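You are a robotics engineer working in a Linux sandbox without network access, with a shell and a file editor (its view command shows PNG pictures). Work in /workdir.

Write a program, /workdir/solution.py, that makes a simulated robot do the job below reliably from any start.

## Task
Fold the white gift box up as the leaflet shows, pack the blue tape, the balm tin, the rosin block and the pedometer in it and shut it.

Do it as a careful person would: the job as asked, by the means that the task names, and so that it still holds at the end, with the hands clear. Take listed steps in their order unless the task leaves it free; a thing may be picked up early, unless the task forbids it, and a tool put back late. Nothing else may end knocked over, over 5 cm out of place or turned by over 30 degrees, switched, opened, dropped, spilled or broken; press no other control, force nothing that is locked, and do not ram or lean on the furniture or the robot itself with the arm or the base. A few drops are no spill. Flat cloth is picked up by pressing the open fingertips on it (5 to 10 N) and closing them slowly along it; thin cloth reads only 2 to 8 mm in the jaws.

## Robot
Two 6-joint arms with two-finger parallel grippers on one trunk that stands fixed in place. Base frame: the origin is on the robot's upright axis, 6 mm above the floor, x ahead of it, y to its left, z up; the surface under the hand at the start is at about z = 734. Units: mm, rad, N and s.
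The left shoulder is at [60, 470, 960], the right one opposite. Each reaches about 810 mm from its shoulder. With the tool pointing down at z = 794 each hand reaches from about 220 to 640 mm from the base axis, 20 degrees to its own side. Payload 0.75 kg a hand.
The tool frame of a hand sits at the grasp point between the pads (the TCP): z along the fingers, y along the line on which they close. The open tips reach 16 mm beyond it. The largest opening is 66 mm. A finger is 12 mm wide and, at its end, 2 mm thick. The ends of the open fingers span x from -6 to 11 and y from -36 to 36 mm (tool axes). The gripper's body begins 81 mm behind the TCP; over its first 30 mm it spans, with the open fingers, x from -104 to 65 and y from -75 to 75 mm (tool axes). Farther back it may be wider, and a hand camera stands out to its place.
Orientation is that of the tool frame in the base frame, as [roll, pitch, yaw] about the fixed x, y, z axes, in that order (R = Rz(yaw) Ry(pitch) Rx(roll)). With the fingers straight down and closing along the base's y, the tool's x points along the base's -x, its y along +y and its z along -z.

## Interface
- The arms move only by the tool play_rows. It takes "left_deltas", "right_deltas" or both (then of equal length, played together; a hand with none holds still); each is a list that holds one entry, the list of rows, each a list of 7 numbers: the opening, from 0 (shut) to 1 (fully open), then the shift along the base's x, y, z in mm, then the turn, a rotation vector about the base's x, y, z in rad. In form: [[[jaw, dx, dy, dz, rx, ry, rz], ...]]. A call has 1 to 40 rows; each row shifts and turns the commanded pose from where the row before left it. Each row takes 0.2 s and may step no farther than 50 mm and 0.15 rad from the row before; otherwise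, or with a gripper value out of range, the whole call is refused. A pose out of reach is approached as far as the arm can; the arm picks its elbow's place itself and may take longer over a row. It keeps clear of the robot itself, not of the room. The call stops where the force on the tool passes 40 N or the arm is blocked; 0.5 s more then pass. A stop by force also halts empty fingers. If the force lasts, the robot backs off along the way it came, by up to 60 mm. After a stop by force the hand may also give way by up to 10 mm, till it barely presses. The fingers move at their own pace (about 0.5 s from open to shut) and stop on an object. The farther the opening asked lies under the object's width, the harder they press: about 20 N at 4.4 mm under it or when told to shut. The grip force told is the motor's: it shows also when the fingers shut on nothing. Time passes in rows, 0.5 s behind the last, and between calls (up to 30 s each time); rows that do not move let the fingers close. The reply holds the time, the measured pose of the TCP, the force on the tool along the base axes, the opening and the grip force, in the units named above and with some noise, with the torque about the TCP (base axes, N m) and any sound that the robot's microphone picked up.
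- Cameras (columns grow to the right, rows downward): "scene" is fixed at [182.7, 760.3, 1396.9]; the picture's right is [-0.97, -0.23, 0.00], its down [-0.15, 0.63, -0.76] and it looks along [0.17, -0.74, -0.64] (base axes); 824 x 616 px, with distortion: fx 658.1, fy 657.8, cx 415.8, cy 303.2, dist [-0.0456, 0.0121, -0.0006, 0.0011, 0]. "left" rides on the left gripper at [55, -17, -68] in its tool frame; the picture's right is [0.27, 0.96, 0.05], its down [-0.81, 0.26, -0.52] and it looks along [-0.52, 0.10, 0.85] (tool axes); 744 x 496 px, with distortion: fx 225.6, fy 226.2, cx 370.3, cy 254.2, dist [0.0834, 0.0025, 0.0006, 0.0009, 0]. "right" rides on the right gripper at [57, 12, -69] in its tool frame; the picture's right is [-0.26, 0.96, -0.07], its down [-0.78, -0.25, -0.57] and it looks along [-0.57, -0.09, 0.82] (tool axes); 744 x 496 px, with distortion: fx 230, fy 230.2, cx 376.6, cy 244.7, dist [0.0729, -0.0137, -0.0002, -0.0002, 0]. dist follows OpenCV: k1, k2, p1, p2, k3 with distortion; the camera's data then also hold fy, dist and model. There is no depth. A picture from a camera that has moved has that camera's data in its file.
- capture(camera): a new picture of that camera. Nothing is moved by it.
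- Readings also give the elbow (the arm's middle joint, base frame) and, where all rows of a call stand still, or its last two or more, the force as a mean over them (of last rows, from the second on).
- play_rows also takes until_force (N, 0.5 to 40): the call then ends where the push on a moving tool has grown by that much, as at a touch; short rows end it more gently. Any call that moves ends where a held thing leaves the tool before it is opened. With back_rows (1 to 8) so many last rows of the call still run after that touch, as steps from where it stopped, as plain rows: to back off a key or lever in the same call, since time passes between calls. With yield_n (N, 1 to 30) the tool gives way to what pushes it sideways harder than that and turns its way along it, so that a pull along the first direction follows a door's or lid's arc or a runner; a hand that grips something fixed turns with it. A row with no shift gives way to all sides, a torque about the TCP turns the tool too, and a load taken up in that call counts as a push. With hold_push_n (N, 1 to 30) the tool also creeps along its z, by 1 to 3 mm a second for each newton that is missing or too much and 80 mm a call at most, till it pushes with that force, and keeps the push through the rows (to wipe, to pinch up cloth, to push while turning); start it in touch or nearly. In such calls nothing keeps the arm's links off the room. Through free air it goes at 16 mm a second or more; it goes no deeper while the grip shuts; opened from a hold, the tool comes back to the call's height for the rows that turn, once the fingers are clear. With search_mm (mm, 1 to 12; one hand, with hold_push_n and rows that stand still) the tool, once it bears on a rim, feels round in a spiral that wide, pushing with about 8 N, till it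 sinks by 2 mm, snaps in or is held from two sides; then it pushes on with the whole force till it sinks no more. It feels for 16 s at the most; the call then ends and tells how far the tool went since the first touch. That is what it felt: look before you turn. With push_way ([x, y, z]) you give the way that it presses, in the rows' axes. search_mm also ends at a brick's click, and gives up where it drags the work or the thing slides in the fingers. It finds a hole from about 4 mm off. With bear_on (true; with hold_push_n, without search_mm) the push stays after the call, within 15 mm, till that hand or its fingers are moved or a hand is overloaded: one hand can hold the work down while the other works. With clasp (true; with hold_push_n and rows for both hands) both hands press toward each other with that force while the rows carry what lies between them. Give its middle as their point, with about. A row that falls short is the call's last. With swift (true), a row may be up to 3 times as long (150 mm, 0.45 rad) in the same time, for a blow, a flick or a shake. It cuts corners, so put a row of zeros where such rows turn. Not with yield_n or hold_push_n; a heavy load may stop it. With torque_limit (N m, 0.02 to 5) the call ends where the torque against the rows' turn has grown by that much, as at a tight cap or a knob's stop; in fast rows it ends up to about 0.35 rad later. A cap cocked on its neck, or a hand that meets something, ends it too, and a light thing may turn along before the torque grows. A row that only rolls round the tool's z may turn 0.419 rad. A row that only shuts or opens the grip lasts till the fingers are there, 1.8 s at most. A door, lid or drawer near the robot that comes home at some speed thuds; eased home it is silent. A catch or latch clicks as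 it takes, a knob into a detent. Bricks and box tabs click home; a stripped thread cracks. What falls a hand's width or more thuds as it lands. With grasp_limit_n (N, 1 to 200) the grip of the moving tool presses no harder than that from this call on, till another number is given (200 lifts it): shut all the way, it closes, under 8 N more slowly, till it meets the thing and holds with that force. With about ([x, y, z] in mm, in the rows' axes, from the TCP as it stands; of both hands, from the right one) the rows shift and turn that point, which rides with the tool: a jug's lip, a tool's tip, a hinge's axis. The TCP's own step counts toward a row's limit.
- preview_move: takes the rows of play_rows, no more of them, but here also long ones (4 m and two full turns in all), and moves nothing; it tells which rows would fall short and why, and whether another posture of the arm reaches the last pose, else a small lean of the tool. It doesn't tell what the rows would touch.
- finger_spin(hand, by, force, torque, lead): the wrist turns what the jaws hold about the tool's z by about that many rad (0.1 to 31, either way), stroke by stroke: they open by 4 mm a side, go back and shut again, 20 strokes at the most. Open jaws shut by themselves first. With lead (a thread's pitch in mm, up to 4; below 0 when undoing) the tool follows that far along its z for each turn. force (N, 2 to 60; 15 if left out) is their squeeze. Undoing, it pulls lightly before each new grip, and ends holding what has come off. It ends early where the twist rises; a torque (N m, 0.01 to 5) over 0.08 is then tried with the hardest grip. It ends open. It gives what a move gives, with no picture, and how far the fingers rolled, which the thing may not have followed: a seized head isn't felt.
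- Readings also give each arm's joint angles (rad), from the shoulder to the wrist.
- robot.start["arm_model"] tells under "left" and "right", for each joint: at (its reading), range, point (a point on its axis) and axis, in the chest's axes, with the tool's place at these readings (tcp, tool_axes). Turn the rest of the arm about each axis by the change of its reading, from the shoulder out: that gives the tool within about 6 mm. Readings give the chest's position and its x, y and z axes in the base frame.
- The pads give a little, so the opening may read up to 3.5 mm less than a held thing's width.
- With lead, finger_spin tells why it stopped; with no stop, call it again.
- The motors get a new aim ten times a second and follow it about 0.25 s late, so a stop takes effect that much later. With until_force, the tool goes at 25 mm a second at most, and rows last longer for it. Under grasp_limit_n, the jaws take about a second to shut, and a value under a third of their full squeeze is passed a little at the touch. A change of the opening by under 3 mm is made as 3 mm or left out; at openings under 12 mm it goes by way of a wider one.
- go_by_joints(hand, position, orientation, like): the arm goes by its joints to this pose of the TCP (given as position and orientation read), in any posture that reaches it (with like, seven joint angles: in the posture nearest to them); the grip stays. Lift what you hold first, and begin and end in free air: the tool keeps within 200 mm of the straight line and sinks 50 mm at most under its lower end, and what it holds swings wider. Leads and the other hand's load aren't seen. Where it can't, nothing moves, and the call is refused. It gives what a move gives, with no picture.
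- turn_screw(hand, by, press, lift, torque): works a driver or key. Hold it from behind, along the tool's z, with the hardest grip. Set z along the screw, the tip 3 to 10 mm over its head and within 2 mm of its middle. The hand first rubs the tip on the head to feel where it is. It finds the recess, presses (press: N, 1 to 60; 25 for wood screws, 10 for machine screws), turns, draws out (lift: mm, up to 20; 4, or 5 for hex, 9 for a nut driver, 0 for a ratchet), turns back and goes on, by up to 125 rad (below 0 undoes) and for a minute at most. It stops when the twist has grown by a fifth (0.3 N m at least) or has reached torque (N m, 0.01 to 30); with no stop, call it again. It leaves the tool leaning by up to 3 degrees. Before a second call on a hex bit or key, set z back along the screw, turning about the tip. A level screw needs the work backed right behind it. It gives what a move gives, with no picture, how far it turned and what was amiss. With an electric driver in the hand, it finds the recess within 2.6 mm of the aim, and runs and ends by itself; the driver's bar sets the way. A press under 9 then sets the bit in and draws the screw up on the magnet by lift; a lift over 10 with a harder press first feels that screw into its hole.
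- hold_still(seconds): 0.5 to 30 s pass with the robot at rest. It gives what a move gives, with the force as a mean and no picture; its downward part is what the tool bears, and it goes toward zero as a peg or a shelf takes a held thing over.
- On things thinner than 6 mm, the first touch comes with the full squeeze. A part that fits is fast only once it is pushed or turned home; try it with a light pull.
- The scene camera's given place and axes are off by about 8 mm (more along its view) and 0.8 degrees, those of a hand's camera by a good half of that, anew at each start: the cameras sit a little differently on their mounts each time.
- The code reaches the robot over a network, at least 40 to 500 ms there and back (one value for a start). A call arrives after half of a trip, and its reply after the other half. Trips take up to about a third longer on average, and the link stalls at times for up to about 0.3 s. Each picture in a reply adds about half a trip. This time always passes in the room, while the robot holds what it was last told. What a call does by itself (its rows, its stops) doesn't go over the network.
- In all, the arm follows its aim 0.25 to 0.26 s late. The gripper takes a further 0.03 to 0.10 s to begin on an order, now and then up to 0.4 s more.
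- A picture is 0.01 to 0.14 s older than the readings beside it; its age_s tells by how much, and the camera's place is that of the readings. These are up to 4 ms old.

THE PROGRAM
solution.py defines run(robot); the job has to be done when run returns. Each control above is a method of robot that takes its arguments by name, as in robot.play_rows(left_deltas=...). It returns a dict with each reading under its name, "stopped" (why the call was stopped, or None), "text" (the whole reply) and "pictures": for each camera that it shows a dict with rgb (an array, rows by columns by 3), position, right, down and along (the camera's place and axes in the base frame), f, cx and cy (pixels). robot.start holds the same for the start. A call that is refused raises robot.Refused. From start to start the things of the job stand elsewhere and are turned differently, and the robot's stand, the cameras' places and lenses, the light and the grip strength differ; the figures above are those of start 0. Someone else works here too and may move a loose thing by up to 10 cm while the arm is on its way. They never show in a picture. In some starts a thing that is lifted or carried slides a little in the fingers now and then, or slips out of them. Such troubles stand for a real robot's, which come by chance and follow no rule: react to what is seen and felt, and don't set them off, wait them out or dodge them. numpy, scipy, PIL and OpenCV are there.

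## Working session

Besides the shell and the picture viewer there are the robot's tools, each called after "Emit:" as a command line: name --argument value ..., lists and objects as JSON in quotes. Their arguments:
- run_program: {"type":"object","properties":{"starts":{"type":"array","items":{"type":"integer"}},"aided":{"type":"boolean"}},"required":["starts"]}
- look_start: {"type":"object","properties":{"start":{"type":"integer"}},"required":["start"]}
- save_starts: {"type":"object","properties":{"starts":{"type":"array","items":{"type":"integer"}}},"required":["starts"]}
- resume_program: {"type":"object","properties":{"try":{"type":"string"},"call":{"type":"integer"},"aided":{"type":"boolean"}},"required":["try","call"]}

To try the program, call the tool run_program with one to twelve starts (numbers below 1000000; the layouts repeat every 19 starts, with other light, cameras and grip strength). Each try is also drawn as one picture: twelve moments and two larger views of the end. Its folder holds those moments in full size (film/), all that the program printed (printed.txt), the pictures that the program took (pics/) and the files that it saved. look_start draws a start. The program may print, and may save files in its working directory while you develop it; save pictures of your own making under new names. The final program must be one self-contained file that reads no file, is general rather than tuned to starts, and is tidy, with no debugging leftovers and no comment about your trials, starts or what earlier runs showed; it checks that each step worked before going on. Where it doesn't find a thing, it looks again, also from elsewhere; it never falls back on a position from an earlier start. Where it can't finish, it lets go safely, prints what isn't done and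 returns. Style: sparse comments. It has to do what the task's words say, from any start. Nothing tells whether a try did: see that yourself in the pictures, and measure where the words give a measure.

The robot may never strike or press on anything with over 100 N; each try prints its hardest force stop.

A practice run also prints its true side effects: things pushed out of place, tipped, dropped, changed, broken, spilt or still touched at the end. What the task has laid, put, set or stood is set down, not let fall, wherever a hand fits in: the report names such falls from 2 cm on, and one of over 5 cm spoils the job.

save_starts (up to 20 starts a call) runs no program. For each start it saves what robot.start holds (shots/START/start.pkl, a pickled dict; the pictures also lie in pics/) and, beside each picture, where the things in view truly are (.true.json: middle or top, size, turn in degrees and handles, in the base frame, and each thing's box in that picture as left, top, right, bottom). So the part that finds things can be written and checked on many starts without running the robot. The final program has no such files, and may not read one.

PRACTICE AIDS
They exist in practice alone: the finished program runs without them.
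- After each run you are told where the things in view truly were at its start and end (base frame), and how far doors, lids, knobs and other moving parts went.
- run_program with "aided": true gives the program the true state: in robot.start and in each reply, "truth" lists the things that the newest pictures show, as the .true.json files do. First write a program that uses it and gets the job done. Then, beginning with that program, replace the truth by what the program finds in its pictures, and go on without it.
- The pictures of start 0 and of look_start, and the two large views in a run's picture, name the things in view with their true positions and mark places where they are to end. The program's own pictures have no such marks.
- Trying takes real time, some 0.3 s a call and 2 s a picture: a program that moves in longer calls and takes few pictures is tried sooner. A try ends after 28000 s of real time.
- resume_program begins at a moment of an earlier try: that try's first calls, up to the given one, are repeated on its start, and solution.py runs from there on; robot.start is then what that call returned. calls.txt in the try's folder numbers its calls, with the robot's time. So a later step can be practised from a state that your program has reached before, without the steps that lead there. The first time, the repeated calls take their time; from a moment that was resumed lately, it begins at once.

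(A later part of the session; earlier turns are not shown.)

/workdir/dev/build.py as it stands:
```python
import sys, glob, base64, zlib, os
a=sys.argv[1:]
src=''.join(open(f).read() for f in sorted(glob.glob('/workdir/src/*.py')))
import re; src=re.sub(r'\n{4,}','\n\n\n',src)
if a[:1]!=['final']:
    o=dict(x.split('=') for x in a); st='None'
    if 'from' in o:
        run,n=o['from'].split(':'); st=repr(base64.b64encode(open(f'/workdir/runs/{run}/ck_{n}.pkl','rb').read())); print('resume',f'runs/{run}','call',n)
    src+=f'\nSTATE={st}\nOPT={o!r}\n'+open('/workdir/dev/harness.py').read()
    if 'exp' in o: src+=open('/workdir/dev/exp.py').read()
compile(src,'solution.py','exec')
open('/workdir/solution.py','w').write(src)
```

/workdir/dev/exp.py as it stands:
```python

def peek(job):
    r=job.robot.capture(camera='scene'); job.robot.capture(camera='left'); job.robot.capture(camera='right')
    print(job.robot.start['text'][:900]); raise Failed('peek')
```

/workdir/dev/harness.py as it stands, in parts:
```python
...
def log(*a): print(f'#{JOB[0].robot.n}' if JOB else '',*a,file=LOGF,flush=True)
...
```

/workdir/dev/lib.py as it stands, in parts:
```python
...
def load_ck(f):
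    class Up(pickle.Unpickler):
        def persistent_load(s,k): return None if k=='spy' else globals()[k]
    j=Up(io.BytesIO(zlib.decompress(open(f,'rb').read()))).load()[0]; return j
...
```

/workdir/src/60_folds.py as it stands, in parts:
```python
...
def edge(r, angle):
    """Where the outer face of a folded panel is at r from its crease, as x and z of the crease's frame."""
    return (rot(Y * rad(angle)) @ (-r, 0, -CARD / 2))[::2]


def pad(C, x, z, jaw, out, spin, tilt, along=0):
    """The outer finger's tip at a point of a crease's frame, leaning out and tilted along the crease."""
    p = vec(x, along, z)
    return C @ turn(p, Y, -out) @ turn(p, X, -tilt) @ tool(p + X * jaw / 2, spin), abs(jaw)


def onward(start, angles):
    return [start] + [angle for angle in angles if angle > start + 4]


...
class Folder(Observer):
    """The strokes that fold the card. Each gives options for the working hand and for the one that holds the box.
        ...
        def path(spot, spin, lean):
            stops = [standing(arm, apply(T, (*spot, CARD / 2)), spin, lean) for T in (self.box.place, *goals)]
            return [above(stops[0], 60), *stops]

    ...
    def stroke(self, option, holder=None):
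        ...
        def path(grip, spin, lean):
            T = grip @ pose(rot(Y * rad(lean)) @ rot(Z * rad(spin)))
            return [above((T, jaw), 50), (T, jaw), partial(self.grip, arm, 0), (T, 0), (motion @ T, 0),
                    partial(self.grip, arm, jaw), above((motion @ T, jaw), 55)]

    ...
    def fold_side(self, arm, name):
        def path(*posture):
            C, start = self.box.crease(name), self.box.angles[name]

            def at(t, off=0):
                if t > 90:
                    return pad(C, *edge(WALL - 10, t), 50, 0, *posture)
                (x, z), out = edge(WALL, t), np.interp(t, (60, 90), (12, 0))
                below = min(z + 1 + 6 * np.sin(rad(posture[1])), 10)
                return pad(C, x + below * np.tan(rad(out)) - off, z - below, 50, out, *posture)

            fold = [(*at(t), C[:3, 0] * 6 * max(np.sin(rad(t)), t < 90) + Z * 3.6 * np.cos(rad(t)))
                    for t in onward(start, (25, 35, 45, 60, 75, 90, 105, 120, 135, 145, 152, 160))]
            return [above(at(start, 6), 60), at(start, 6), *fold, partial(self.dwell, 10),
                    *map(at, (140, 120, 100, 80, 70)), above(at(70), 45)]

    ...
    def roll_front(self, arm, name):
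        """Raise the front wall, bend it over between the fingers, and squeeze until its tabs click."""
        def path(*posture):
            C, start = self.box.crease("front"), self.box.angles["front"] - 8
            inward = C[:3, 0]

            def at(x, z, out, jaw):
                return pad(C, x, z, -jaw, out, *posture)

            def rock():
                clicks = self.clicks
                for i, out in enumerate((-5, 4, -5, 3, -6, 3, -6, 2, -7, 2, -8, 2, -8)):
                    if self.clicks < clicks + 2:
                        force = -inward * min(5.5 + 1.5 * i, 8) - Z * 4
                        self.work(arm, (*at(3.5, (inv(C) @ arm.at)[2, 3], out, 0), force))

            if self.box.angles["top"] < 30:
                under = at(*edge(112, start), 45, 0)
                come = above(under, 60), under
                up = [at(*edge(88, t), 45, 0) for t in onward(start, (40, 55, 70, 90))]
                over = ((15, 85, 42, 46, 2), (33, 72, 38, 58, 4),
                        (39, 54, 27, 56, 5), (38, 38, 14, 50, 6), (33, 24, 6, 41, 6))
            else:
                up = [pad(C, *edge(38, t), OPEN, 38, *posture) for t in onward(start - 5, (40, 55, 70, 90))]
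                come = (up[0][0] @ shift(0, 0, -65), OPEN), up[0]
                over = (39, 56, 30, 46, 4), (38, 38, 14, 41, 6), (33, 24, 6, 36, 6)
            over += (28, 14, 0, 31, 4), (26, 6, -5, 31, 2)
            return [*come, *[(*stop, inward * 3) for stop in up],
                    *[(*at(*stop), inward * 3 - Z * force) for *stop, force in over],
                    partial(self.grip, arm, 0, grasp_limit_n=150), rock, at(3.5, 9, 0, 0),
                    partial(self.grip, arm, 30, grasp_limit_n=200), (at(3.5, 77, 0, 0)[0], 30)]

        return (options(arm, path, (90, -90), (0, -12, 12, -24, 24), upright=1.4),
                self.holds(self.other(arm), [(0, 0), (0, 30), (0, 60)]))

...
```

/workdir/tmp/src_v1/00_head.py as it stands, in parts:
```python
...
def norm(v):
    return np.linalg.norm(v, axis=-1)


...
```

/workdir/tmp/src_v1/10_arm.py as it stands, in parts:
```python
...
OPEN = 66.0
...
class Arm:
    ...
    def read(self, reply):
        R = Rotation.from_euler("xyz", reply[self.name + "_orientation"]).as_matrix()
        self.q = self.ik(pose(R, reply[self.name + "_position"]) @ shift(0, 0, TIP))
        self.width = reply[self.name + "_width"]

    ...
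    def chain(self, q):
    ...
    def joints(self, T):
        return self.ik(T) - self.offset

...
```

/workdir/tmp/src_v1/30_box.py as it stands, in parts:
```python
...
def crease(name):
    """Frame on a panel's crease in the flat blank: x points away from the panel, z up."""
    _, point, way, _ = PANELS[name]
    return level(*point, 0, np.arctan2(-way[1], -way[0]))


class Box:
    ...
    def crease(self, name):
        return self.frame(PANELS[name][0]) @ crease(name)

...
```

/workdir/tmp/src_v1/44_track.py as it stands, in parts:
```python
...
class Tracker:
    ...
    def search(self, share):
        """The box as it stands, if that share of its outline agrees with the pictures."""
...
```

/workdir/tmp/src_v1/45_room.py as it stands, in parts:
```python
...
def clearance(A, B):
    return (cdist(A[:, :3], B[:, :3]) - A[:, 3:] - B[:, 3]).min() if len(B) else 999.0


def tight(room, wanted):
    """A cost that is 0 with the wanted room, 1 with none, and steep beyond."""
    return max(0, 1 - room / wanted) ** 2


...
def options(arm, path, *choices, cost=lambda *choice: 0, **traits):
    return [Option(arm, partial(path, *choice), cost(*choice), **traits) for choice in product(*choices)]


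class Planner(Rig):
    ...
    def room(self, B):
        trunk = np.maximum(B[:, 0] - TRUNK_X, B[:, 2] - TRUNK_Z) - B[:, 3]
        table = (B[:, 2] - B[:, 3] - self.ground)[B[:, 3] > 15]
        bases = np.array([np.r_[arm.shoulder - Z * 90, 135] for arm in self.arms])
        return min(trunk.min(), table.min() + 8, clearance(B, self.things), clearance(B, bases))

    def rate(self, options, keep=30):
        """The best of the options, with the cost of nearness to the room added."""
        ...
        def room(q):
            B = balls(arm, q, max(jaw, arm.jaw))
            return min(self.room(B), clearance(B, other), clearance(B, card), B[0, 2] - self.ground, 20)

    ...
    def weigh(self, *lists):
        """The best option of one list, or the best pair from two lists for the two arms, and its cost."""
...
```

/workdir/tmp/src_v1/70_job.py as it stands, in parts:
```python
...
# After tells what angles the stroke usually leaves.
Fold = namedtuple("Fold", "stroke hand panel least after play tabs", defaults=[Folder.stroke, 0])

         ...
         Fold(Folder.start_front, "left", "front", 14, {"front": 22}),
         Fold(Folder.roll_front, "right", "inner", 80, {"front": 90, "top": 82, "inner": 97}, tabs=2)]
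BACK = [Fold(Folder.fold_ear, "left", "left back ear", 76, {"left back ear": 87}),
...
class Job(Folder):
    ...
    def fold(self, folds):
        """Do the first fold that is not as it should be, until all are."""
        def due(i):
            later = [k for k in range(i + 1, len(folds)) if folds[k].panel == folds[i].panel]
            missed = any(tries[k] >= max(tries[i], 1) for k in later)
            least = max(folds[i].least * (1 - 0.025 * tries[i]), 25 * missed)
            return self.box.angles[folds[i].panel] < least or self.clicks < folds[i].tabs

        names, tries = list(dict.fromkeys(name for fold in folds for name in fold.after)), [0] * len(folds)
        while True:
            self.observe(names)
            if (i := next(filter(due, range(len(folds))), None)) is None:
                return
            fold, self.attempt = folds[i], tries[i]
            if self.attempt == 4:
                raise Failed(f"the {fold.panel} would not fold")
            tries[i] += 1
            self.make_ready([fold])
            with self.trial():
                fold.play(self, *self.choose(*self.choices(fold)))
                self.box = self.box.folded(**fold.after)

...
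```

```bash
cd /workdir && dev/p <<'E'
sub('src/60_folds.py','''        return (options(arm, path, (90, -90), (0, -12, 12, -24, 24), upright=1.4),
''','''        def stretched(*posture):
            """A straight elbow shows its friction as a force that would stop the stroke."""
            return tight(arm.joints(pad(self.box.crease("front"), 0, 14, 0, -5, *posture)[0])[2] - 0.7, 0.5)

        return (options(arm, path, (90, -90), (0, -12, 12, -22, 22), cost=stretched, upright=1.4),
''')
sub('src/70_job.py','''"stroke hand panel least after play tabs", defaults=[Folder.stroke, 0])''','''"stroke hand panel least after play tabs attempts", defaults=[Folder.stroke, 0, 4])''',
'''"inner": 97}, tabs=2)]''','''"inner": 97}, tabs=2, attempts=6)]''',
'''            if self.attempt == 4:''','''            if self.attempt == fold.attempts:''')
E
cat > tmp/s33.py <<'E'
exec(open('/workdir/dev/lib.py').read())
import re
for f in sorted(glob.glob('/workdir/runs/08[3-9]*/log.txt')):
    L=open(f).read(); m=re.search(r'#(\d+) ===== roll_front (.*)',L)
    if not m: continue
    d=os.path.dirname(f); cks=[int(x.split('_')[-1][:-4]) for x in glob.glob(d+'/ck_*.pkl')]; cks=[c for c in cks if c<=int(m[1])]
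    if not cks: continue
    j=load_ck(f'{d}/ck_{max(cks)}.pkl'); (o,h),c=j.weigh(*j.roll_front(j.right,'inner'))
    q=j.right.joints(pad(j.box.crease("front"), 0, 14, 0, -5, *o.path.args)[0])
    print(d[-12:],max(cks),j.box.place[:2,3],round(c,2),o.path.args,h.path.args,'wrist',round(norm(j.right.chain(q+j.right.offset)[2][3]-j.right.shoulder)),round(q[2],2),'room',round(j.room(o.balls)),round(clearance(o.balls,h.balls)),'| was',m[2][:40])
E
python3 tmp/s33.py; python3 dev/build.py from=089_start217:379 to=fold_front vec=1
```

```text
/083_start70 424 [386.2  81.2] 0.75 (-90, 12) ((0, 60), 0, (20, -50)) wrist 561 0.98 room 36 23 | was cost 0.32 | r j1 0.10 room 81 [-90,12] |
/084_start66 406 [355.2  89. ] 0.85 (-90, 12) ((0, 60), 0, (20, -50)) wrist 551 1.06 room 37 21 | was cost 0.25 | r j1 0.13 room 79 [-90,12] |
/085_start77 365 [349.7  92.4] 0.74 (-90, 12) ((0, 60), 0, (20, -50)) wrist 551 1.06 room 38 23 | was cost 0.67 | r j1 0.18 room 38 [-90,12] |
/085_start78 383 [388.4  98.4] 1.58 (-90, 12) ((0, 60), 0, (20, -50)) wrist 576 0.84 room 38 21 | was cost 1.12 | r j1 0.04 room 39 [-90,12] |
/085_start80 417 [357.8 102.4] 1.33 (-90, 12) ((0, 60), 0, (20, -50)) wrist 564 0.96 room 38 18 | was cost 1.09 | r j4 0.13 room 37 [-90,12] |
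/085_start81 460 [387.2  75.8] 0.61 (-90, 12) ((0, 60), 0, (20, -50)) wrist 556 1.02 room 38 23 | was cost 0.49 | r j1 0.14 room 37 [-90,12] |
/085_start84 401 [370.7  89.2] 0.81 (-90, 12) ((0, 60), 0, (20, -50)) wrist 559 0.99 room 38 23 | was cost 0.65 | r j1 0.12 room 39 [-90,12] |
/085_start86 389 [393.   74.9] 0.51 (-90, 12) ((0, 60), 0, (20, -50)) wrist 559 0.99 room 38 23 | was cost 0.34 | r j1 0.14 room 37 [-90,12] |
/085_start87 375 [366.3  93.6] 1.06 (-90, 12) ((0, 60), 0, (20, -50)) wrist 560 0.99 room 38 19 | was cost 0.92 | r j1 0.13 room 38 [-90,12] |
/085_start88 487 [393.8  87.9] 1.25 (-90, 12) ((0, 60), 0, (20, -50)) wrist 569 0.89 room 38 20 | was cost 0.87 | r j1 0.08 room 36 [-90,12] |
/085_start90 387 [379.6 109.5] 2.29 (-90, 12) ((0, 60), 0, (20, -50)) wrist 580 0.77 room 38 19 | was cost 1.55 | r j1 0.01 room 36 [-90,12] |
/085_start91 444 [385.3  84.3] 1.12 (-90, 12) ((0, 60), 0, (20, -50)) wrist 561 0.96 room 38 18 | was cost 0.91 | r j1 0.11 room 37 [-90,12] |
/085_start92 363 [391.1  89.2] 1.27 (-90, 12) ((0, 60), 0, (20, -50)) wrist 569 0.9 room 38 20 | was cost 0.97 | r j1 0.07 room 35 [-90,12] |
/085_start94 339 [356.8  90.7] 0.86 (-90, 12) ((0, 60), 0, (20, -50)) wrist 553 1.03 room 38 21 | was cost 0.75 | r j1 0.17 room 40 [-90,12] |
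089_start213 433 [377.3  68.8] 0.61 (-90, 12) ((0, 60), 0, (20, -50)) wrist 545 1.12 room 38 23 | was cost 0.59 | r j1 0.20 room 37 [-90,12] |
089_start215 494 [340.4  91.1] 1.1 (-90, 0) ((0, 60), 0, (20, -50)) wrist 570 0.89 room 42 20 | was cost 0.71 | r j1 0.08 room 43 [-90,0] | 
089_start217 379 [365.9 106.3] 1.35 (-90, 12) ((0, 60), 0, (20, -50)) wrist 571 0.87 room 38 21 | was cost 0.92 | r j1 0.08 room 38 [-90,12] |
089_start218 384 [367.9  97.1] 1.03 (-90, 12) ((0, 60), 0, (20, -50)) wrist 564 0.95 room 38 20 | was cost 0.81 | r j1 0.10 room 38 [-90,12] |
089_start219 369 [358.4  72.7] 0.55 (-90, 12) ((0, 60), 0, (20, -50)) wrist 538 1.15 room 38 23 | was cost 0.40 | r j1 0.10 room 40 [-90,0] | 
resume runs/089_start217 call 379
```

Emit:
resume_program --try "runs/089_start217" --call 379 --aided true

```text
start 217: the program ran to its end; ended at 1122 s after 35 calls; force stops 0; side effects: none; picture: runs/092_start217/film.png
truly, at the start (base frame, mm): white gift box middle [320.0, 102.0, 744.0], turned -9.0 degrees; blue tape middle [461.0, -290.0, 757.0], turned -8.0 degrees; white gift box inside top [320.0, 104.0, 746.0], turned -9.0 degrees; balm tin middle [380.0, -179.0, 757.0], turned 179.0 degrees; rosin block middle [389.0, -257.0, 757.0], turned 99.0 degrees; pedometer middle [445.0, -153.0, 756.0], turned -63.0 degrees; white gift box front wall middle [303.0, -7.0, 744.0], turned to -0.0 degrees (shut 90.0, open 0.0); white gift box right side middle [425.0, 86.0, 744.0], turned to 0.0 degrees (shut 90.0, open 0.0); white gift box right front ear middle [407.0, -25.0, 744.0], turned to -0.0 degrees (shut 90.0, open 0.0); white gift box wall top middle [299.0, -35.0, 744.0], turned to -0.0 degrees (shut 90.0, open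 0.0); white gift box inner wall middle [295.0, -61.0, 744.0], turned to 0.0 degrees (shut 90.0, open 0.0); white gift box left side middle [216.0, 118.0, 744.0], turned to 0.0 degrees (shut 90.0, open 0.0); white gift box left front ear middle [199.0, 7.0, 744.0], turned to -0.0 degrees (shut 90.0, open 0.0); gift goods tray middle [423.0, -227.0, 748.0], turned 10.0 degrees; white gift box back wall middle [337.0, 211.0, 744.0], turned to -0.0 degrees (shut 90.0, open 0.0); white gift box right back ear middle [441.0, 195.0, 744.0], turned to 0.0 degrees (shut 90.0, open 0.0)
truly, at the end (base frame, mm): white gift box middle [364.0, 107.0, 744.0], turned 8.0 degrees; blue tape middle [461.0, -290.0, 757.0], turned -8.0 degrees; white gift box inside top [363.0, 109.0, 746.0], turned 8.0 degrees; balm tin middle [380.0, -179.0, 757.0], turned 179.0 degrees; rosin block middle [389.0, -257.0, 757.0], turned 99.0 degrees; pedometer middle [445.0, -153.0, 756.0], turned -63.0 degrees; white gift box lid middle [333.0, 321.0, 744.0], turned to -0.0 degrees (shut 90.0, open 0.0); white gift box right back ear middle [433.0, 228.0, 768.0], turned to -9.6 degrees (shut 90.0, open 0.0); white gift box left back ear middle [261.0, 203.0, 768.0], turned to -15.0 degrees (shut 90.0, open 0.0); white gift box back wall middle [348.0, 217.0, 744.0], turned to 0.0 degrees (shut 90.0, open 0.0); white gift box right lid wing middle [427.0, 338.0, 745.0], turned to 1.3 degrees (shut 90.0, open 0.0); white gift box left lid wing middle [238.0, 311.0, 745.0], turned to 1.2 degrees (shut 90.0, open 0.0); white gift box lid flap middle [319.0, 421.0, 744.0], turned to 0.0 degrees (shut 90.0, open 0.0); gift goods tray middle [423.0, -227.0, 748.0], turned 10.0 degrees; white gift box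 right side middle [444.0, 119.0, 768.0], turned to 90.0 degrees (shut 90.0, open 0.0); white gift box left side middle [283.0, 96.0, 768.0], turned to 90.0 degrees (shut 90.0, open 0.0)
truly, parts that move: white gift box front wall turns from 90 (shut) to 0 (open) degrees: -0 at the start, -0 to 90.5 on the way, 89.5 at the end; white gift box right side turns from 90 (shut) to 0 (open) degrees: 0 at the start, 0 to 90.1 on the way, 90 at the end; white gift box right front ear turns from 90 (shut) to 0 (open) degrees: -0 at the start, -0 to 90.3 on the way, 89.6 at the end; white gift box wall top turns from 90 (shut) to 0 (open) degrees: -0 at the start, -0 to 97.3 on the way, 80 at the end; white gift box inner wall turns from 90 (shut) to 0 (open) degrees: 0 at the start, 0 to 111.3 on the way, 99 at the end; white gift box left side turns from 90 (shut) to 0 (open) degrees: 0 at the start, 0 to 90 on the way, 90 at the end; white gift box left front ear turns from 90 (shut) to 0 (open) degrees: -0 at the start, -0 to 90.4 on the way, 89.6 at the end; white gift box back wall turns from 90 (shut) to 0 (open) degrees: -0 at the start, -0.1 to -0 on the way, 0 at the end
roll DONE
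```

```bash
cd /workdir && cat > tmp/s34.py <<'E'
exec(open('/workdir/dev/lib.py').read())
np.set_printoptions(precision=2)
for r in ('089_start217/ck_379','089_start215/ck_494'):
    j=load_ck(f'/workdir/runs/{r}.pkl'); os_,hs=j.roll_front(j.right,'inner'); hs=j.rate(hs)
    for o in j.rate(os_)[:4]:
        print(o.path.args,round(o.cost,2),'room',round(j.room(o.balls)),min(round(h.cost+tight(clearance(o.balls,h.balls),16),2) for h in hs)); print('   q2',o.q[:,2]); print('   q3',o.q[:,3]); print('   q4',o.q[:,4])
E
python3 tmp/s34.py
```

```text
(-90, 12) 1.32 room 38 0.03
   q2 [1.93 1.92 1.87 1.84 1.8  1.75 1.66 1.64 1.56 1.42 1.21 1.06 0.92 0.79 0.98 0.94]
   q3 [ 1.39  1.63  1.65  1.5   1.41  1.33  1.23  1.14  0.91  0.35  0.01 -0.1  -0.17 -0.22 -0.17 -0.16]
   q4 [0.57 0.56 0.53 0.51 0.5  0.48 0.46 0.43 0.42 0.53 0.78 0.96 1.11 1.23 1.07 1.2 ]
(-90, 22) 2.88 room 33 0.03
   q2 [2.05 2.04 1.98 1.96 1.91 1.86 1.77 1.75 1.67 1.53 1.35 1.22 1.1  1.   1.15 1.13]
   q3 [ 1.87  2.18  2.23  2.07  1.97  1.85  1.69  1.59  1.08  0.   -0.27 -0.34 -0.38 -0.41 -0.39 -0.35]
   q4 [0.41 0.48 0.45 0.38 0.33 0.29 0.24 0.2  0.16 0.31 0.61 0.79 0.93 1.05 0.89 1.02]
(-90, 0) 53.02 room 42 0.03
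   q2 [1.75 1.75 1.7  1.67 1.63 1.57 1.48 1.46 1.38 1.22 0.99 0.79 0.57 0.2  0.67 0.6 ]
   q3 [ 1.11  1.23  1.24  1.16  1.12  1.08  1.04  0.97  0.84  0.5   0.21  0.09  0.01 -0.04  0.01  0.01]
   q4 [0.83 0.77 0.75 0.76 0.76 0.76 0.75 0.73 0.73 0.83 1.06 1.24 1.41 1.66 1.35 1.51]
(-90, -12) 54.97 room 38 0.03
   q2 [1.54 1.53 1.48 1.45 1.41 1.35 1.25 1.23 1.14 0.95 0.63 0.2  0.2  0.2  0.2  0.2 ]
   q3 [0.96 1.02 1.03 1.   0.98 0.96 0.95 0.89 0.8  0.56 0.34 0.23 0.16 0.11 0.16 0.17]
   q4 [1.1  1.03 1.01 1.04 1.05 1.05 1.05 1.04 1.05 1.15 1.4  1.68 1.74 1.79 1.73 1.84]
(-90, 0) 1.07 room 42 0.03
   q2 [2.01 2.   1.94 1.91 1.87 1.81 1.72 1.7  1.61 1.46 1.25 1.09 0.94 0.8  1.   0.96]
   q3 [ 1.27  1.46  1.48  1.36  1.3   1.24  1.18  1.1   0.94  0.51  0.18  0.06 -0.01 -0.06 -0.01 -0.01]
   q4 [0.71 0.68 0.66 0.65 0.65 0.64 0.62 0.6  0.59 0.68 0.92 1.09 1.24 1.37 1.2  1.34]
(-90, 12) 1.12 room 38 0.03
   q2 [2.16 2.14 2.09 2.06 2.01 1.95 1.86 1.83 1.75 1.61 1.41 1.27 1.14 1.03 1.19 1.16]
   q3 [ 1.69  2.    2.03  1.86  1.75  1.64  1.51  1.41  1.07  0.26 -0.07 -0.17 -0.22 -0.26 -0.22 -0.21]
   q4 [0.49 0.54 0.51 0.45 0.42 0.38 0.35 0.32 0.29 0.41 0.7  0.88 1.03 1.15 0.99 1.13]
(-90, -12) 39.64 room 38 0.03
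   q2 [1.83 1.82 1.77 1.74 1.69 1.64 1.54 1.52 1.43 1.27 1.04 0.84 0.63 0.32 0.73 0.68]
   q3 [1.06 1.16 1.17 1.12 1.09 1.06 1.04 0.98 0.88 0.59 0.34 0.23 0.16 0.11 0.16 0.15]
   q4 [0.97 0.9  0.88 0.9  0.91 0.91 0.91 0.89 0.89 0.97 1.18 1.35 1.52 1.72 1.46 1.6 ]
(-90, 22) 39.97 room 33 0.03
   q2 [2.25 2.23 2.17 2.14 2.09 2.03 1.93 1.91 1.83 1.69 1.5  1.37 1.26 1.16 1.31 1.29]
   q3 [ 2.34  2.57  2.63  2.56  2.52  2.48  2.45  2.5   2.34 -0.38 -0.42 -0.44 -0.45 -0.46 -0.46 -0.42]
   q4 [0.41 0.55 0.52 0.4  0.33 0.27 0.2  0.16 0.06 0.26 0.58 0.77 0.91 1.03 0.88 1.01]
```

```bash
cd /workdir && dev/p <<'E'
sub('src/60_folds.py','''        def path(*posture):
            C, start = self.box.crease("front"), self.box.angles["front"] - 8
            inward = C[:3, 0]

            def at(x, z, out, jaw):
                return pad(C, x, z, -jaw, out, *posture)
''','''        def path(spin, tilts):
            C, start = self.box.crease("front"), self.box.angles["front"] - 8
            inward = C[:3, 0]

            def at(x, z, out, jaw):
                return pad(C, x, z, -jaw, out, spin, np.interp(out, (10, 38), tilts))
''',
'''                up = [pad(C, *edge(38, t), OPEN, 38, *posture) for t in onward(start - 5, (40, 55, 70, 90))]''',
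'''                up = [at(*edge(38, t), 38, -OPEN) for t in onward(start - 5, (40, 55, 70, 90))]''',
'''        def stretched(*posture):
            """A straight elbow shows its friction as a force that would stop the stroke."""
            return tight(arm.joints(pad(self.box.crease("front"), 0, 14, 0, -5, *posture)[0])[2] - 0.7, 0.5)

        return (options(arm, path, (90, -90), (0, -12, 12, -22, 22), cost=stretched, upright=1.4),
''','''        def stretched(spin, tilts):
            """The straighter the elbow, the more its friction reads as a force that stops the stroke."""
            return tight(arm.joints(pad(self.box.crease("front"), 0, 14, 0, -5, spin, tilts[0])[0])[2] - 0.7, 0.5)

        tilts = (0, 0), (12, 0), (12, 12), (22, 6), (22, 14)
        return (options(arm, path, (90, -90), tilts, cost=stretched, upright=1.4),
''')
E
python3 tmp/s33.py; python3 dev/build.py from=089_start217:379 to=fold_front vec=1
```

```text
resume runs/089_start217 call 379Traceback (most recent call last):
  File "/workdir/tmp/s33.py", line 9, in <module>
    q=j.right.joints(pad(j.box.crease("front"), 0, 14, 0, -5, *o.path.args)[0])
                     ~~~^^^^^^^^^^^^^^^^^^^^^^^^^^^^^^^^^^^^^^^^^^^^^^^^^^^
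  File "<string>", line 1374, in pad
TypeError: bad operand type for unary -: 'tuple'
```

Emit:
resume_program --try "runs/089_start217" --call 379 --aided true

```text
start 217: the program ran to its end; ended at 1185 s after 60 calls; force stops 1, the hardest at 40 N; side effects: none; picture: runs/093_start217/film.png
truly, at the start (base frame, mm): white gift box middle [320.0, 102.0, 744.0], turned -9.0 degrees; blue tape middle [461.0, -290.0, 757.0], turned -8.0 degrees; white gift box inside top [320.0, 104.0, 746.0], turned -9.0 degrees; balm tin middle [380.0, -179.0, 757.0], turned 179.0 degrees; rosin block middle [389.0, -257.0, 757.0], turned 99.0 degrees; pedometer middle [445.0, -153.0, 756.0], turned -63.0 degrees; white gift box front wall middle [303.0, -7.0, 744.0], turned to -0.0 degrees (shut 90.0, open 0.0); white gift box right side middle [425.0, 86.0, 744.0], turned to 0.0 degrees (shut 90.0, open 0.0); white gift box right front ear middle [407.0, -25.0, 744.0], turned to -0.0 degrees (shut 90.0, open 0.0); white gift box wall top middle [299.0, -35.0, 744.0], turned to -0.0 degrees (shut 90.0, open 0.0); white gift box inner wall middle [295.0, -61.0, 744.0], turned to 0.0 degrees (shut 90.0, open 0.0); white gift box left side middle [216.0, 118.0, 744.0], turned to 0.0 degrees (shut 90.0, open 0.0); white gift box left front ear middle [199.0, 7.0, 744.0], turned to -0.0 degrees (shut 90.0, open 0.0); gift goods tray middle [423.0, -227.0, 748.0], turned 10.0 degrees; white gift box back wall middle [337.0, 211.0, 744.0], turned to -0.0 degrees (shut 90.0, open 0.0); white gift box right back ear middle [441.0, 195.0, 744.0], turned to 0.0 degrees (shut 90.0, open 0.0)
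truly, at the end (base frame, mm): white gift box middle [363.0, 103.0, 744.0], turned 9.0 degrees; blue tape middle [461.0, -290.0, 757.0], turned -8.0 degrees; white gift box inside top [363.0, 105.0, 746.0], turned 9.0 degrees; balm tin middle [380.0, -179.0, 757.0], turned 179.0 degrees; rosin block middle [389.0, -257.0, 757.0], turned 99.0 degrees; pedometer middle [445.0, -153.0, 756.0], turned -63.0 degrees; white gift box lid middle [331.0, 317.0, 744.0], turned to -0.0 degrees (shut 90.0, open 0.0); white gift box right back ear middle [432.0, 224.0, 768.0], turned to -9.6 degrees (shut 90.0, open 0.0); white gift box left back ear middle [259.0, 198.0, 768.0], turned to -15.0 degrees (shut 90.0, open 0.0); white gift box back wall middle [347.0, 212.0, 744.0], turned to 0.0 degrees (shut 90.0, open 0.0); white gift box right lid wing middle [425.0, 334.0, 745.0], turned to 1.3 degrees (shut 90.0, open 0.0); white gift box left lid wing middle [236.0, 306.0, 745.0], turned to 1.2 degrees (shut 90.0, open 0.0); white gift box lid flap middle [316.0, 417.0, 744.0], turned to 0.0 degrees (shut 90.0, open 0.0); gift goods tray middle [423.0, -227.0, 748.0], turned 10.0 degrees; white gift box right side middle [444.0, 115.0, 768.0], turned to 88.8 degrees (shut 90.0, open 0.0); white gift box left side middle [282.0, 91.0, 768.0], turned to 88.8 degrees (shut 90.0, open 0.0)
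truly, parts that move: white gift box front wall turns from 90 (shut) to 0 (open) degrees: -0 at the start, -0 to 90.5 on the way, 89.5 at the end; white gift box right side turns from 90 (shut) to 0 (open) degrees: 0 at the start, 0 to 90.4 on the way, 88.8 at the end; white gift box right front ear turns from 90 (shut) to 0 (open) degrees: -0 at the start, -0 to 91.2 on the way, 89.6 at the end; white gift box wall top turns from 90 (shut) to 0 (open) degrees: -0 at the start, -0 to 97.7 on the way, 79.1 at the end; white gift box inner wall turns from 90 (shut) to 0 (open) degrees: 0 at the start, 0 to 111.6 on the way, 99.9 at the end; white gift box left side turns from 90 (shut) to 0 (open) degrees: 0 at the start, 0 to 90.3 on the way, 88.8 at the end; white gift box left front ear turns from 90 (shut) to 0 (open) degrees: -0 at the start, -0 to 90.7 on the way, 89.6 at the end; white gift box back wall turns from 90 (shut) to 0 (open) degrees: -0 at the start, -0.1 to 0.1 on the way, 0 at the end
roll !#398 a move was cut short (stopped in row 4 (left hand): the force on the tool p! roll DONE
```

```bash
cd /workdir && cut -c1-170 runs/093_start217/log.txt | tr -s ' '
```

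```text
#379 ######## fold_front
#385 see (365,107,8) Ls=88 Rs=86 Lf=85 Rf=83 Lb=-14 Rb=-10 F=22 | err [ 1.5 -1.1] 0.2 q 566 154 616
#385 ===== roll_front cost 0.51 | r j1 0.16 room 40 [-90,(22,6)] | l j4 0.36 room 73 [(0,60),0,(20,-50)] | apart 19
#387 glance (365,106,8) Ls=88 Rs=86 Lf=85 Rf=83 Lb=-15 Rb=-10 F=22 | err [ 1.2 -0.8] 0.4 q 329 92 349
#388 l(2,56,14.0)e(0,1,1)w0F(0,-0,-2)R(-2,2,-5)6
#389 l(2,56,13.3)e(0,1,0)w0F(-1,-0,-0)R(6,-8,-5)12
#390 l(1,55,3.8)e(-1,1,1)w0F(-0,-1,-20)R(-10,8,-19)23
#391 l(1,56,3.8)e(-1,1,1)w0F(-0,-1,-21)R(-5,5,-20)21
#392 glance (364,107,8) Ls=88 Rs=86 Lf=85 Rf=83 Lb=-15 Rb=-10 F=21 | err [0.7 0.3] 0.4 q 78 52 87
#393 l(2,54,3.8)e(-1,1,1)w0F(-0,-2,-21)R(-6,3,-21)22 r(0,-197,32.5)e(0,-1,0)w0F(1,1,-1)R(10,6,-6)13
#394 l(2,54,4.0)e(-1,1,1)w0F(-1,-4,-22)R(-6,5,-22)23 r(-0,-98,86.7)e(-0,-22,79)w0F(-97,-81,-126)R(11,11,-4)16
#395 l(2,54,4.0)e(-2,1,1)w0F(-1,-4,-22)R(-6,4,-22)23 r(2,-71,14.1)e(2,5,7)w32F(0,0,-4)R(13,21,-8)26
#396 l(1,56,5.7)e(-2,4,2)w0F(0,-7,-27)R(4,-6,-2)7 r(6,-79,14.2)e(6,-3,7)w9F(-1,6,-6)R(7,9,0)11
#396 [ stopped in row 4 (left hand): the force on the tool passed its limit at 40 N (the readings are from after the stop); the commanded pose is now the mea ]
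#397 l(2,57,5.7)e(1,0,0)w0F(-0,-1,-0)R(4,-4,-3)7 r(-2,-164,34.8)e(-2,32,-50)w0F(-58,-146,100)R(-3,-2,-4)6
#398 l(2,57,5.7)e(1,0,0)w0F(-0,-1,-0)R(4,-4,-3)7 r(-0,-198,81.4)e(-0,-2,-3)w0F(1,3,1)R(1,-1,8)8
#398 >> !#398 a move was cut short (stopped in row 4 (left hand): the force on the tool p!
#398 trial > fold > stroke > perform > grip > play > send
#399 l(2,57,4.8)e(0,-0,-1)w0F(0,1,2)R(9,-7,-8)14 r(-0,-198,81.4)e(-0,-2,-3)w0F(1,3,1)R(0,-1,9)9
#400 l(3,58,68.1)e(1,2,-5)w0F(-1,2,7)R(2,-1,10)10 r(-0,-198,81.4)e(-0,-2,-3)w0F(1,3,1)R(1,-1,9)9
#402 r(-1,-200,75.3)e(-1,-1,-6)w0F(-0,-4,4)R(-1,-1,-4)4
#403 r(-2,-201,74.4)e(-1,-1,-6)w0F(-1,-4,5)R(7,2,-3)8
#409 see (363,103,10) Ls=88 Rs=85 Lf=86 Rf=84 Lb=-14 Rb=-10 F=51 T=52 I=57 | err [ 1.8 -0.5] 0.3 Rf+9 q 583 130 602
#409 ===== roll_front cost 0.28 | r j1 0.18 room 66 [-90,(22,6)] | l j4 0.36 room 73 [(0,60),0,(20,-50)] | apart 20
#411 glance (363,103,10) Ls=88 Rs=85 Lf=86 Rf=84 Lb=-15 Rb=-10 F=51 T=53 I=57 | err [ 1.4 -0.1] 0.4 Rf+4 q 304 59 313
#412 l(1,53,13.2)e(-1,-2,-0)w0F(1,5,3)R(-1,2,-6)6
#413 l(1,55,12.6)e(-0,1,-1)w0F(0,-0,0)R(2,-0,-4)4
#414 l(1,56,3.8)e(-0,1,1)w0F(1,-1,-21)R(-6,5,-23)24
#415 l(1,56,3.8)e(-0,1,1)w0F(0,-2,-21)R(-6,5,-23)24
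#416 glance (363,103,10) Ls=88 Rs=85 Lf=86 Rf=84 Lb=-15 Rb=-10 F=51 T=52 I=57 | err [1.2 1.1] 0.5 Rf+4 q 119 13 123
#417 l(1,55,3.8)e(-0,1,1)w0F(0,-2,-21)R(-6,5,-23)24 r(-0,-97,48.2)e(0,-1,-1)w66F(0,1,-0)R(11,10,-6)15
#418 l(1,55,3.7)e(-0,2,0)w0F(-0,-3,-22)R(-5,5,-23)25 r(1,-73,10.3)e(1,3,3)w32F(-1,1,-2)R(13,21,-6)26
#419 l(1,57,3.6)e(-0,3,0)w0F(-1,-5,-23)R(-6,2,-26)27 r(4,-81,8.8)e(4,-5,1)w9F(-1,5,-3)R(8,16,-10)21
#420 l(-2,54,4.0)e(-4,0,1)w0F(1,-0,-21)R(-5,8,-20)22 r(-3,-84,9.0)e(-3,-1,0)w9F(4,-4,-6)R(-17,-30,8)36
#421 l(-3,53,4.0)e(-5,-1,1)w0F(2,2,-20)R(-3,10,-21)23 r(-6,-85,8.3)e(-6,-2,-1)w8F(5,-4,-8)R(-15,-28,6)33
#422 l(-3,53,3.9)e(-5,-1,1)w0F(2,2,-19)R(-3,9,-21)23 r(-7,-86,8.3)e(-7,-3,-0)w9F(8,-6,-8)R(8,6,-4)11
#423 l(-4,53,3.9)e(-5,-1,1)w0F(3,3,-19)R(-2,9,-23)24 r(-7,-86,7.6)e(-7,-3,-1)w8F(7,-4,-9)R(-15,-29,6)33
#424 l(-4,53,3.9)e(-5,-1,1)w0F(2,3,-19)R(-2,9,-22)24 r(-7,-86,7.5)e(-7,-3,-0)w9F(8,-6,-8)R(10,6,-6)13
#425 l(-4,53,3.9)e(-5,-1,1)w0F(2,3,-19)R(-2,8,-21)22 r(-7,-86,6.9)e(-7,-3,-1)w8F(8,-4,-9)R(-14,-27,4)31
#426 l(-4,53,3.9)e(-5,-1,1)w0F(2,3,-19)R(-2,9,-20)22 r(-7,-86,6.7)e(-7,-3,-0)w9F(9,-6,-8)R(11,8,-8)16
#426 [ heard: click, click ]
#427 l(-3,54,3.9)e(-4,0,1)w0F(2,1,-20)R(-2,5,-25)26 r(-4,-85,6.3)e(-4,-2,-3)w8F(4,1,-1)R(-9,-16,5)19
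#428 l(-3,54,3.9)e(-4,0,1)w0F(2,1,-20)R(-2,5,-26)27 r(-1,-83,8.4)e(-1,-0,-1)w30F(0,-1,1)R(-9,-14,7)18
#429 l(-3,54,3.9)e(-4,0,1)w0F(2,1,-20)R(-3,6,-25)26 r(1,-84,77.1)e(1,-0,0)w30F(-1,1,-0)R(-3,-3,8)9
#431 l(1,55,61.7)e(-0,1,-2)w0F(-1,-3,1)R(2,-1,10)10
#437 see (358,103,9) Ls=89 Rs=89 Lf=90 Rf=90 Lb=-14 Rb=-10 F=90 T=79 I=100 | err [ 1.2 -0.4] 0.4 Rf-4 T+3 I-3 q 585 149 604
#439 >> DONE
```

```bash
cd /workdir && ls runs | tail -4; cat tmp/s30.py; for s in 217 218 219; do python3 tmp/s30.py 088_start$s | cut -c1-600; done; sed -n 375,392p runs/088_start219/calls.txt; grep -n "def standing" -A8 src/*.py; grep -n "^SPINS\|^LEANS" src/*.py
```

```text
090_start217
091_start219
092_start217
093_start217
import sys,re
for run in sys.argv[1:]:
    C=[l.split() for l in open(f'/workdir/runs/{run}/calls.txt')]; t=0; s=''; out=[]; start=1
    for i,c in enumerate(C):
        d=float(c[1])-t; t=float(c[1]); k=c[3]
        s+={'capture':'C','go_by_joints':'.','play_rows':'p' if d<6 else 'P'}.get(k) or f'<{d:.0f}>'
        if s.endswith('CC'): out.append(f'{start}:'+s); s=''; start=i+2
    print(run); print('\n'.join(re.sub(r'([pP]\.?){2,4}CC$','',o) for o in out[1:]))
088_start217
68:
72:pCpppppPpp.
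90:pPCpCPpCpCpCPpCpCpCPCpCpCPpCPCPppppppp.pppppppp
144:PCppppppCpppppPPpp
170:PCpppCpppppppPPpp
195:PCpppppppppppp.
217:PCpppCppPp<10>P
237:PCpppppppp.
255:PCpppppppp.
273:PCppppCppPp<10>Pp.
295:PCpppCpPp<6>
313:PCppppCppppPp<6>
335:PCpppCppp<6>
353:PCppPpCpp<6>p.
372:PCppPpCpppp<4>pp.pp
396:PCpppCpPPpPppp.
418:PCpppCppPpppppppppp
445:PCpppp
458:
462:PCppPpCpPp<6>P.
482:PCppPpCpPp<6>P.
502:PpCppppppppPp<11>Pp.p
527:PCpppp
540:
544:PCppPpCpppPpp<8>pp
568:PCpppCpppppPpp<8>pp
593:PCppPpCppppPpp<8>Pp
618:pC
624:pCpCpppppPpppppppp.pCPC
651:pCpCppppppppp.pC
671:pCpCpppppppppp.pC
692:pCpCppppppppp.pCpC
714:pCpppp
727:pCppPpPPppppppp<16>
088_start218
100:pPCpppP
114:PCpppppppppp.
134:pPCPpCPCPpCpCPCppCpCPCpCPCpCPpCPCPppppppppp.pppppppp
193:PCpppCpppppPPpp
216:PCpppCppppppPPpp
240:PCppppppCppPp<11>P
263:PCppppPpCppppPp<11>Pp.
289:PCpppCpPp<6>
307:PCpppppCpPp<6>P
328:PCpppCppp<6>
346:PCppPpCpp<6>P.
365:PCppPpCpppp<4>pp.pp
389:PCppppCppPP.ppPppp.
415:PCpppCpPppppppppppp
442:PCpppp
455:
459:pCpppppPpCpppPp<6>P.
484:PCpppppPpCpPp<6>P.
507:PppCppppppppppPP<11>Pp.p
535:PCpppp
548:
552:PCppppCpppppPpp<8>pp
578:PCppPCpppPpp<8>pp
601:PCpppppPCpppPPp<8>Pp
627:pCpC
635:pCPCpppppPpppppp.pC
658:pCpCppppppppppppppp.pC
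684:pCpCpCppppppppppppp.pC
710:pCPCppppPpppp.pC
730:pCpppppp
745:pCpppppppPpp.pC
764:pCpppPPPppppppp<16>
088_start219
89:PCpppppPppp.
108:pPCPpCpCPpCpCPpCPCpCpCPCpCPpCPCPpppppppp.pppppppp
164:pCppPCpppppPPpp
187:PCppppCppppppPPpp
212:PCpppppppppp.
232:PCpppCpPp<11>P
251:PCppppCpPp<11>P
271:PCpppCpPp<6>
289:PCpppCpppPp<6>P
310:PCppppppCpp<6>
330:PCpppCpp<6>
347:PCppppCppppppp<4>pp.pp
374:PCpppCpppPPpPppp.
398:PCppppCpPppPpp.
420:PCpppPCpPpppppp
443:PCppppppp
459:
463:pCppPpCpPp<6>P.
483:PCppPpCpPp<6>P.
503:PppCppppppppppPP<11>Pp.p
531:PCpppp
544:
548:PCpppPCpppPpp<8>pp
572:PCppPCppppPpp<8>pp
596:pCpppp
609:pCppPpCppppPPp<8>Pp
634:pCPC
642:PCpppp
655:pCpCpppppPppppppp.PC
679:pCpCPCppppppppppppp.pC
705:pCpCpppppppppp.pC
726:pCpCppppppppppppp.pC
750:pCpppp
763:pCpppppPpp.pC
780:pCpppPpPPpppppppp<16>
375 1104.7 s capture
376 1107.1 s play_rows
377 1109.9 s play_rows
378 1113.1 s play_rows
379 1113.4 s capture
380 1116.0 s play_rows
381 1117.2 s play_rows
382 1118.6 s play_rows
383 1127.4 s play_rows
384 1134.2 s play_rows
385 1136.7 s play_rows
386 1145.5 s play_rows
387 1150.7 s play_rows
388 1152.1 s play_rows
389 1154.9 s play_rows
390 1155.9 s go_by_joints
391 1157.5 s play_rows
392 1158.9 s play_rows
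src/50_eyes.py:15:def standing(arm, p, spin, lean):
src/50_eyes.py-16-    T = leaning(arm, p, spin, *lean)
src/50_eyes.py-17-    return T @ shift(*-lowest_corner(T)), 0
src/50_eyes.py-18-
src/50_eyes.py-19-
src/50_eyes.py-20-class Observer(Planner):
src/50_eyes.py-21-    """Calibrates the robot on the flat blank and keeps track of the box, the tray and the goods."""
src/50_eyes.py-22-
src/50_eyes.py-23-    def __init__(self, robot):
src/50_eyes.py:5:SPINS = (0, -45, 45, -90, 90, -135, 135)
src/50_eyes.py:6:LEANS = [(0, 0), *product((20, 35, 50), (0, -50, 50))]
```

```bash
cd /workdir && cat > solution.py <<'E'
def run(robot):
    print([l[:110] for l in robot.start["text"].splitlines() if "stopped" in l or "wrist_force" in l or "width" in l])
E
sed -n 400,412p runs/088_start217/calls.txt; echo; sed -n 394,406p runs/088_start218/calls.txt; echo;  sed -n 403,414p runs/088_start219/calls.txt
```

```text
400 1082.7 s play_rows
401 1082.7 s capture
402 1085.0 s play_rows
403 1093.6 s play_rows
404 1100.7 s play_rows
405 1103.2 s play_rows
406 1111.9 s play_rows
407 1116.2 s play_rows
408 1117.2 s play_rows
409 1120.0 s play_rows
410 1120.8 s go_by_joints
411 1122.2 s play_rows
412 1123.1 s play_rows

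394 1144.6 s play_rows
395 1144.9 s capture
396 1147.6 s play_rows
397 1149.0 s play_rows
398 1157.7 s play_rows
399 1164.8 s play_rows
400 1165.8 s go_by_joints
401 1167.2 s play_rows
402 1170.2 s play_rows
403 1179.0 s play_rows
404 1184.3 s play_rows
405 1185.7 s play_rows
406 1188.9 s play_rows

403 1191.7 s play_rows
404 1192.0 s capture
405 1194.6 s play_rows
406 1201.8 s play_rows
407 1203.6 s play_rows
408 1205.8 s play_rows
409 1214.2 s play_rows
410 1215.7 s play_rows
411 1218.5 s play_rows
412 1219.5 s go_by_joints
413 1221.3 s play_rows
414 1222.7 s play_rows
```

Emit:
resume_program --try "runs/088_start219" --call 385

```text
start 219: the program ran to its end; ended at 1137 s after 0 calls; force stops 1, the hardest at 40 N; side effects: gift tray was pushed out of place; lifter box is still touched; lifter box front is still touched; lifter box inner is still touched; picture: runs/094_start219/film.png
truly, at the start (base frame, mm): white gift box middle [388.0, 245.0, 746.0], turned -11.0 degrees; blue tape middle [343.0, -82.0, 759.0], turned -26.0 degrees; white gift box inside top [389.0, 246.0, 748.0], turned -11.0 degrees; balm tin middle [269.0, -125.0, 759.0], turned 178.0 degrees; rosin block middle [404.0, -139.0, 759.0], turned -70.0 degrees; pedometer middle [343.0, -201.0, 758.0], turned -52.0 degrees; gift goods tray middle [344.0, -129.0, 750.0], turned -139.0 degrees; white gift box inner wall middle [357.0, 83.0, 746.0], turned to 0.0 degrees (shut 90.0, open 0.0); white gift box left front ear middle [264.0, 154.0, 746.0], turned to -0.0 degrees (shut 90.0, open 0.0); white gift box front wall middle [367.0, 136.0, 746.0], turned to -0.0 degrees (shut 90.0, open 0.0); white gift box wall top middle [362.0, 109.0, 746.0], turned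 to -0.0 degrees (shut 90.0, open 0.0); white gift box left side middle [285.0, 265.0, 746.0], turned to 0.0 degrees (shut 90.0, open 0.0); white gift box right front ear middle [471.0, 114.0, 746.0], turned to -0.0 degrees (shut 90.0, open 0.0); white gift box right side middle [492.0, 225.0, 746.0], turned to 0.0 degrees (shut 90.0, open 0.0); white gift box left back ear middle [306.0, 373.0, 746.0], turned to 0.0 degrees (shut 90.0, open 0.0); white gift box back wall middle [409.0, 353.0, 746.0], turned to -0.0 degrees (shut 90.0, open 0.0)
truly, at the end (base frame, mm): white gift box middle [392.0, 105.0, 746.0], turned 8.0 degrees; blue tape middle [401.0, -205.0, 759.0], turned -26.0 degrees; white gift box inside top [392.0, 106.0, 748.0], turned 8.0 degrees; rosin block middle [461.0, -260.0, 759.0], turned -70.0 degrees; pedometer middle [401.0, -323.0, 758.0], turned -52.0 degrees; white gift box inner wall middle [403.0, 25.0, 773.0], turned to 110.6 degrees (shut 90.0, open 0.0); white gift box front wall middle [404.0, 19.0, 770.0], turned to 90.4 degrees (shut 90.0, open 0.0); white gift box wall top middle [403.0, 22.0, 795.0], turned to 69.5 degrees (shut 90.0, open 0.0); white gift box left front ear middle [352.0, 15.0, 770.0], turned to 89.9 degrees (shut 90.0, open 0.0); white gift box right front ear middle [455.0, 29.0, 770.0], turned to 89.9 degrees (shut 90.0, open 0.0); white gift box back wall middle [378.0, 214.0, 746.0], turned to -0.0 degrees (shut 90.0, open 0.0); white gift box right side middle [473.0, 115.0, 770.0], turned to 90.4 degrees (shut 90.0, open 0.0); white gift box right back ear middle [464.0, 225.0, 770.0], turned to -11.5 degrees (shut 90.0, open 0.0); white gift box left side middle [312.0, 94.0, 770.0], turned to 90.4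 degrees (shut 90.0, open 0.0); white gift box left back ear middle [291.0, 201.0, 770.0], turned to -13.3 degrees (shut 90.0, open 0.0); white gift box lid middle [364.0, 319.0, 746.0], turned to -0.0 degrees (shut 90.0, open 0.0)
truly, parts that move: white gift box inner wall turns from 90 (shut) to 0 (open) degrees: 0 at the start, 0 to 110.6 on the way, 110.6 at the end; white gift box left front ear turns from 90 (shut) to 0 (open) degrees: -0 at the start, -27.9 to 145.4 on the way, 89.9 at the end; white gift box front wall turns from 90 (shut) to 0 (open) degrees: -0 at the start, -0 to 90.5 on the way, 90.4 at the end; white gift box wall top turns from 90 (shut) to 0 (open) degrees: -0 at the start, -0.1 to 97.9 on the way, 69.5 at the end; white gift box left side turns from 90 (shut) to 0 (open) degrees: 0 at the start, 0 to 146.5 on the way, 90.4 at the end; white gift box right front ear turns from 90 (shut) to 0 (open) degrees: -0 at the start, -25.6 to 146.8 on the way, 89.9 at the end; white gift box right side turns from 90 (shut) to 0 (open) degrees: 0 at the start, 0 to 145.3 on the way, 90.4 at the end; white gift box left back ear turns from 90 (shut) to 0 (open) degrees: 0 at the start, -27.9 to 0.6 on the way, -13.3 at the end
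['left_wrist_force: [-1.2, 0.8, 0.8]', 'left_width: 0.0', 'right_wrist_force: [-5.7, -11.3, 1.9]', 'right_width: 9.0', 'stopped in row 4 (right hand): the force on the tool passed its limit at 40 N (the readings are from after the']
```

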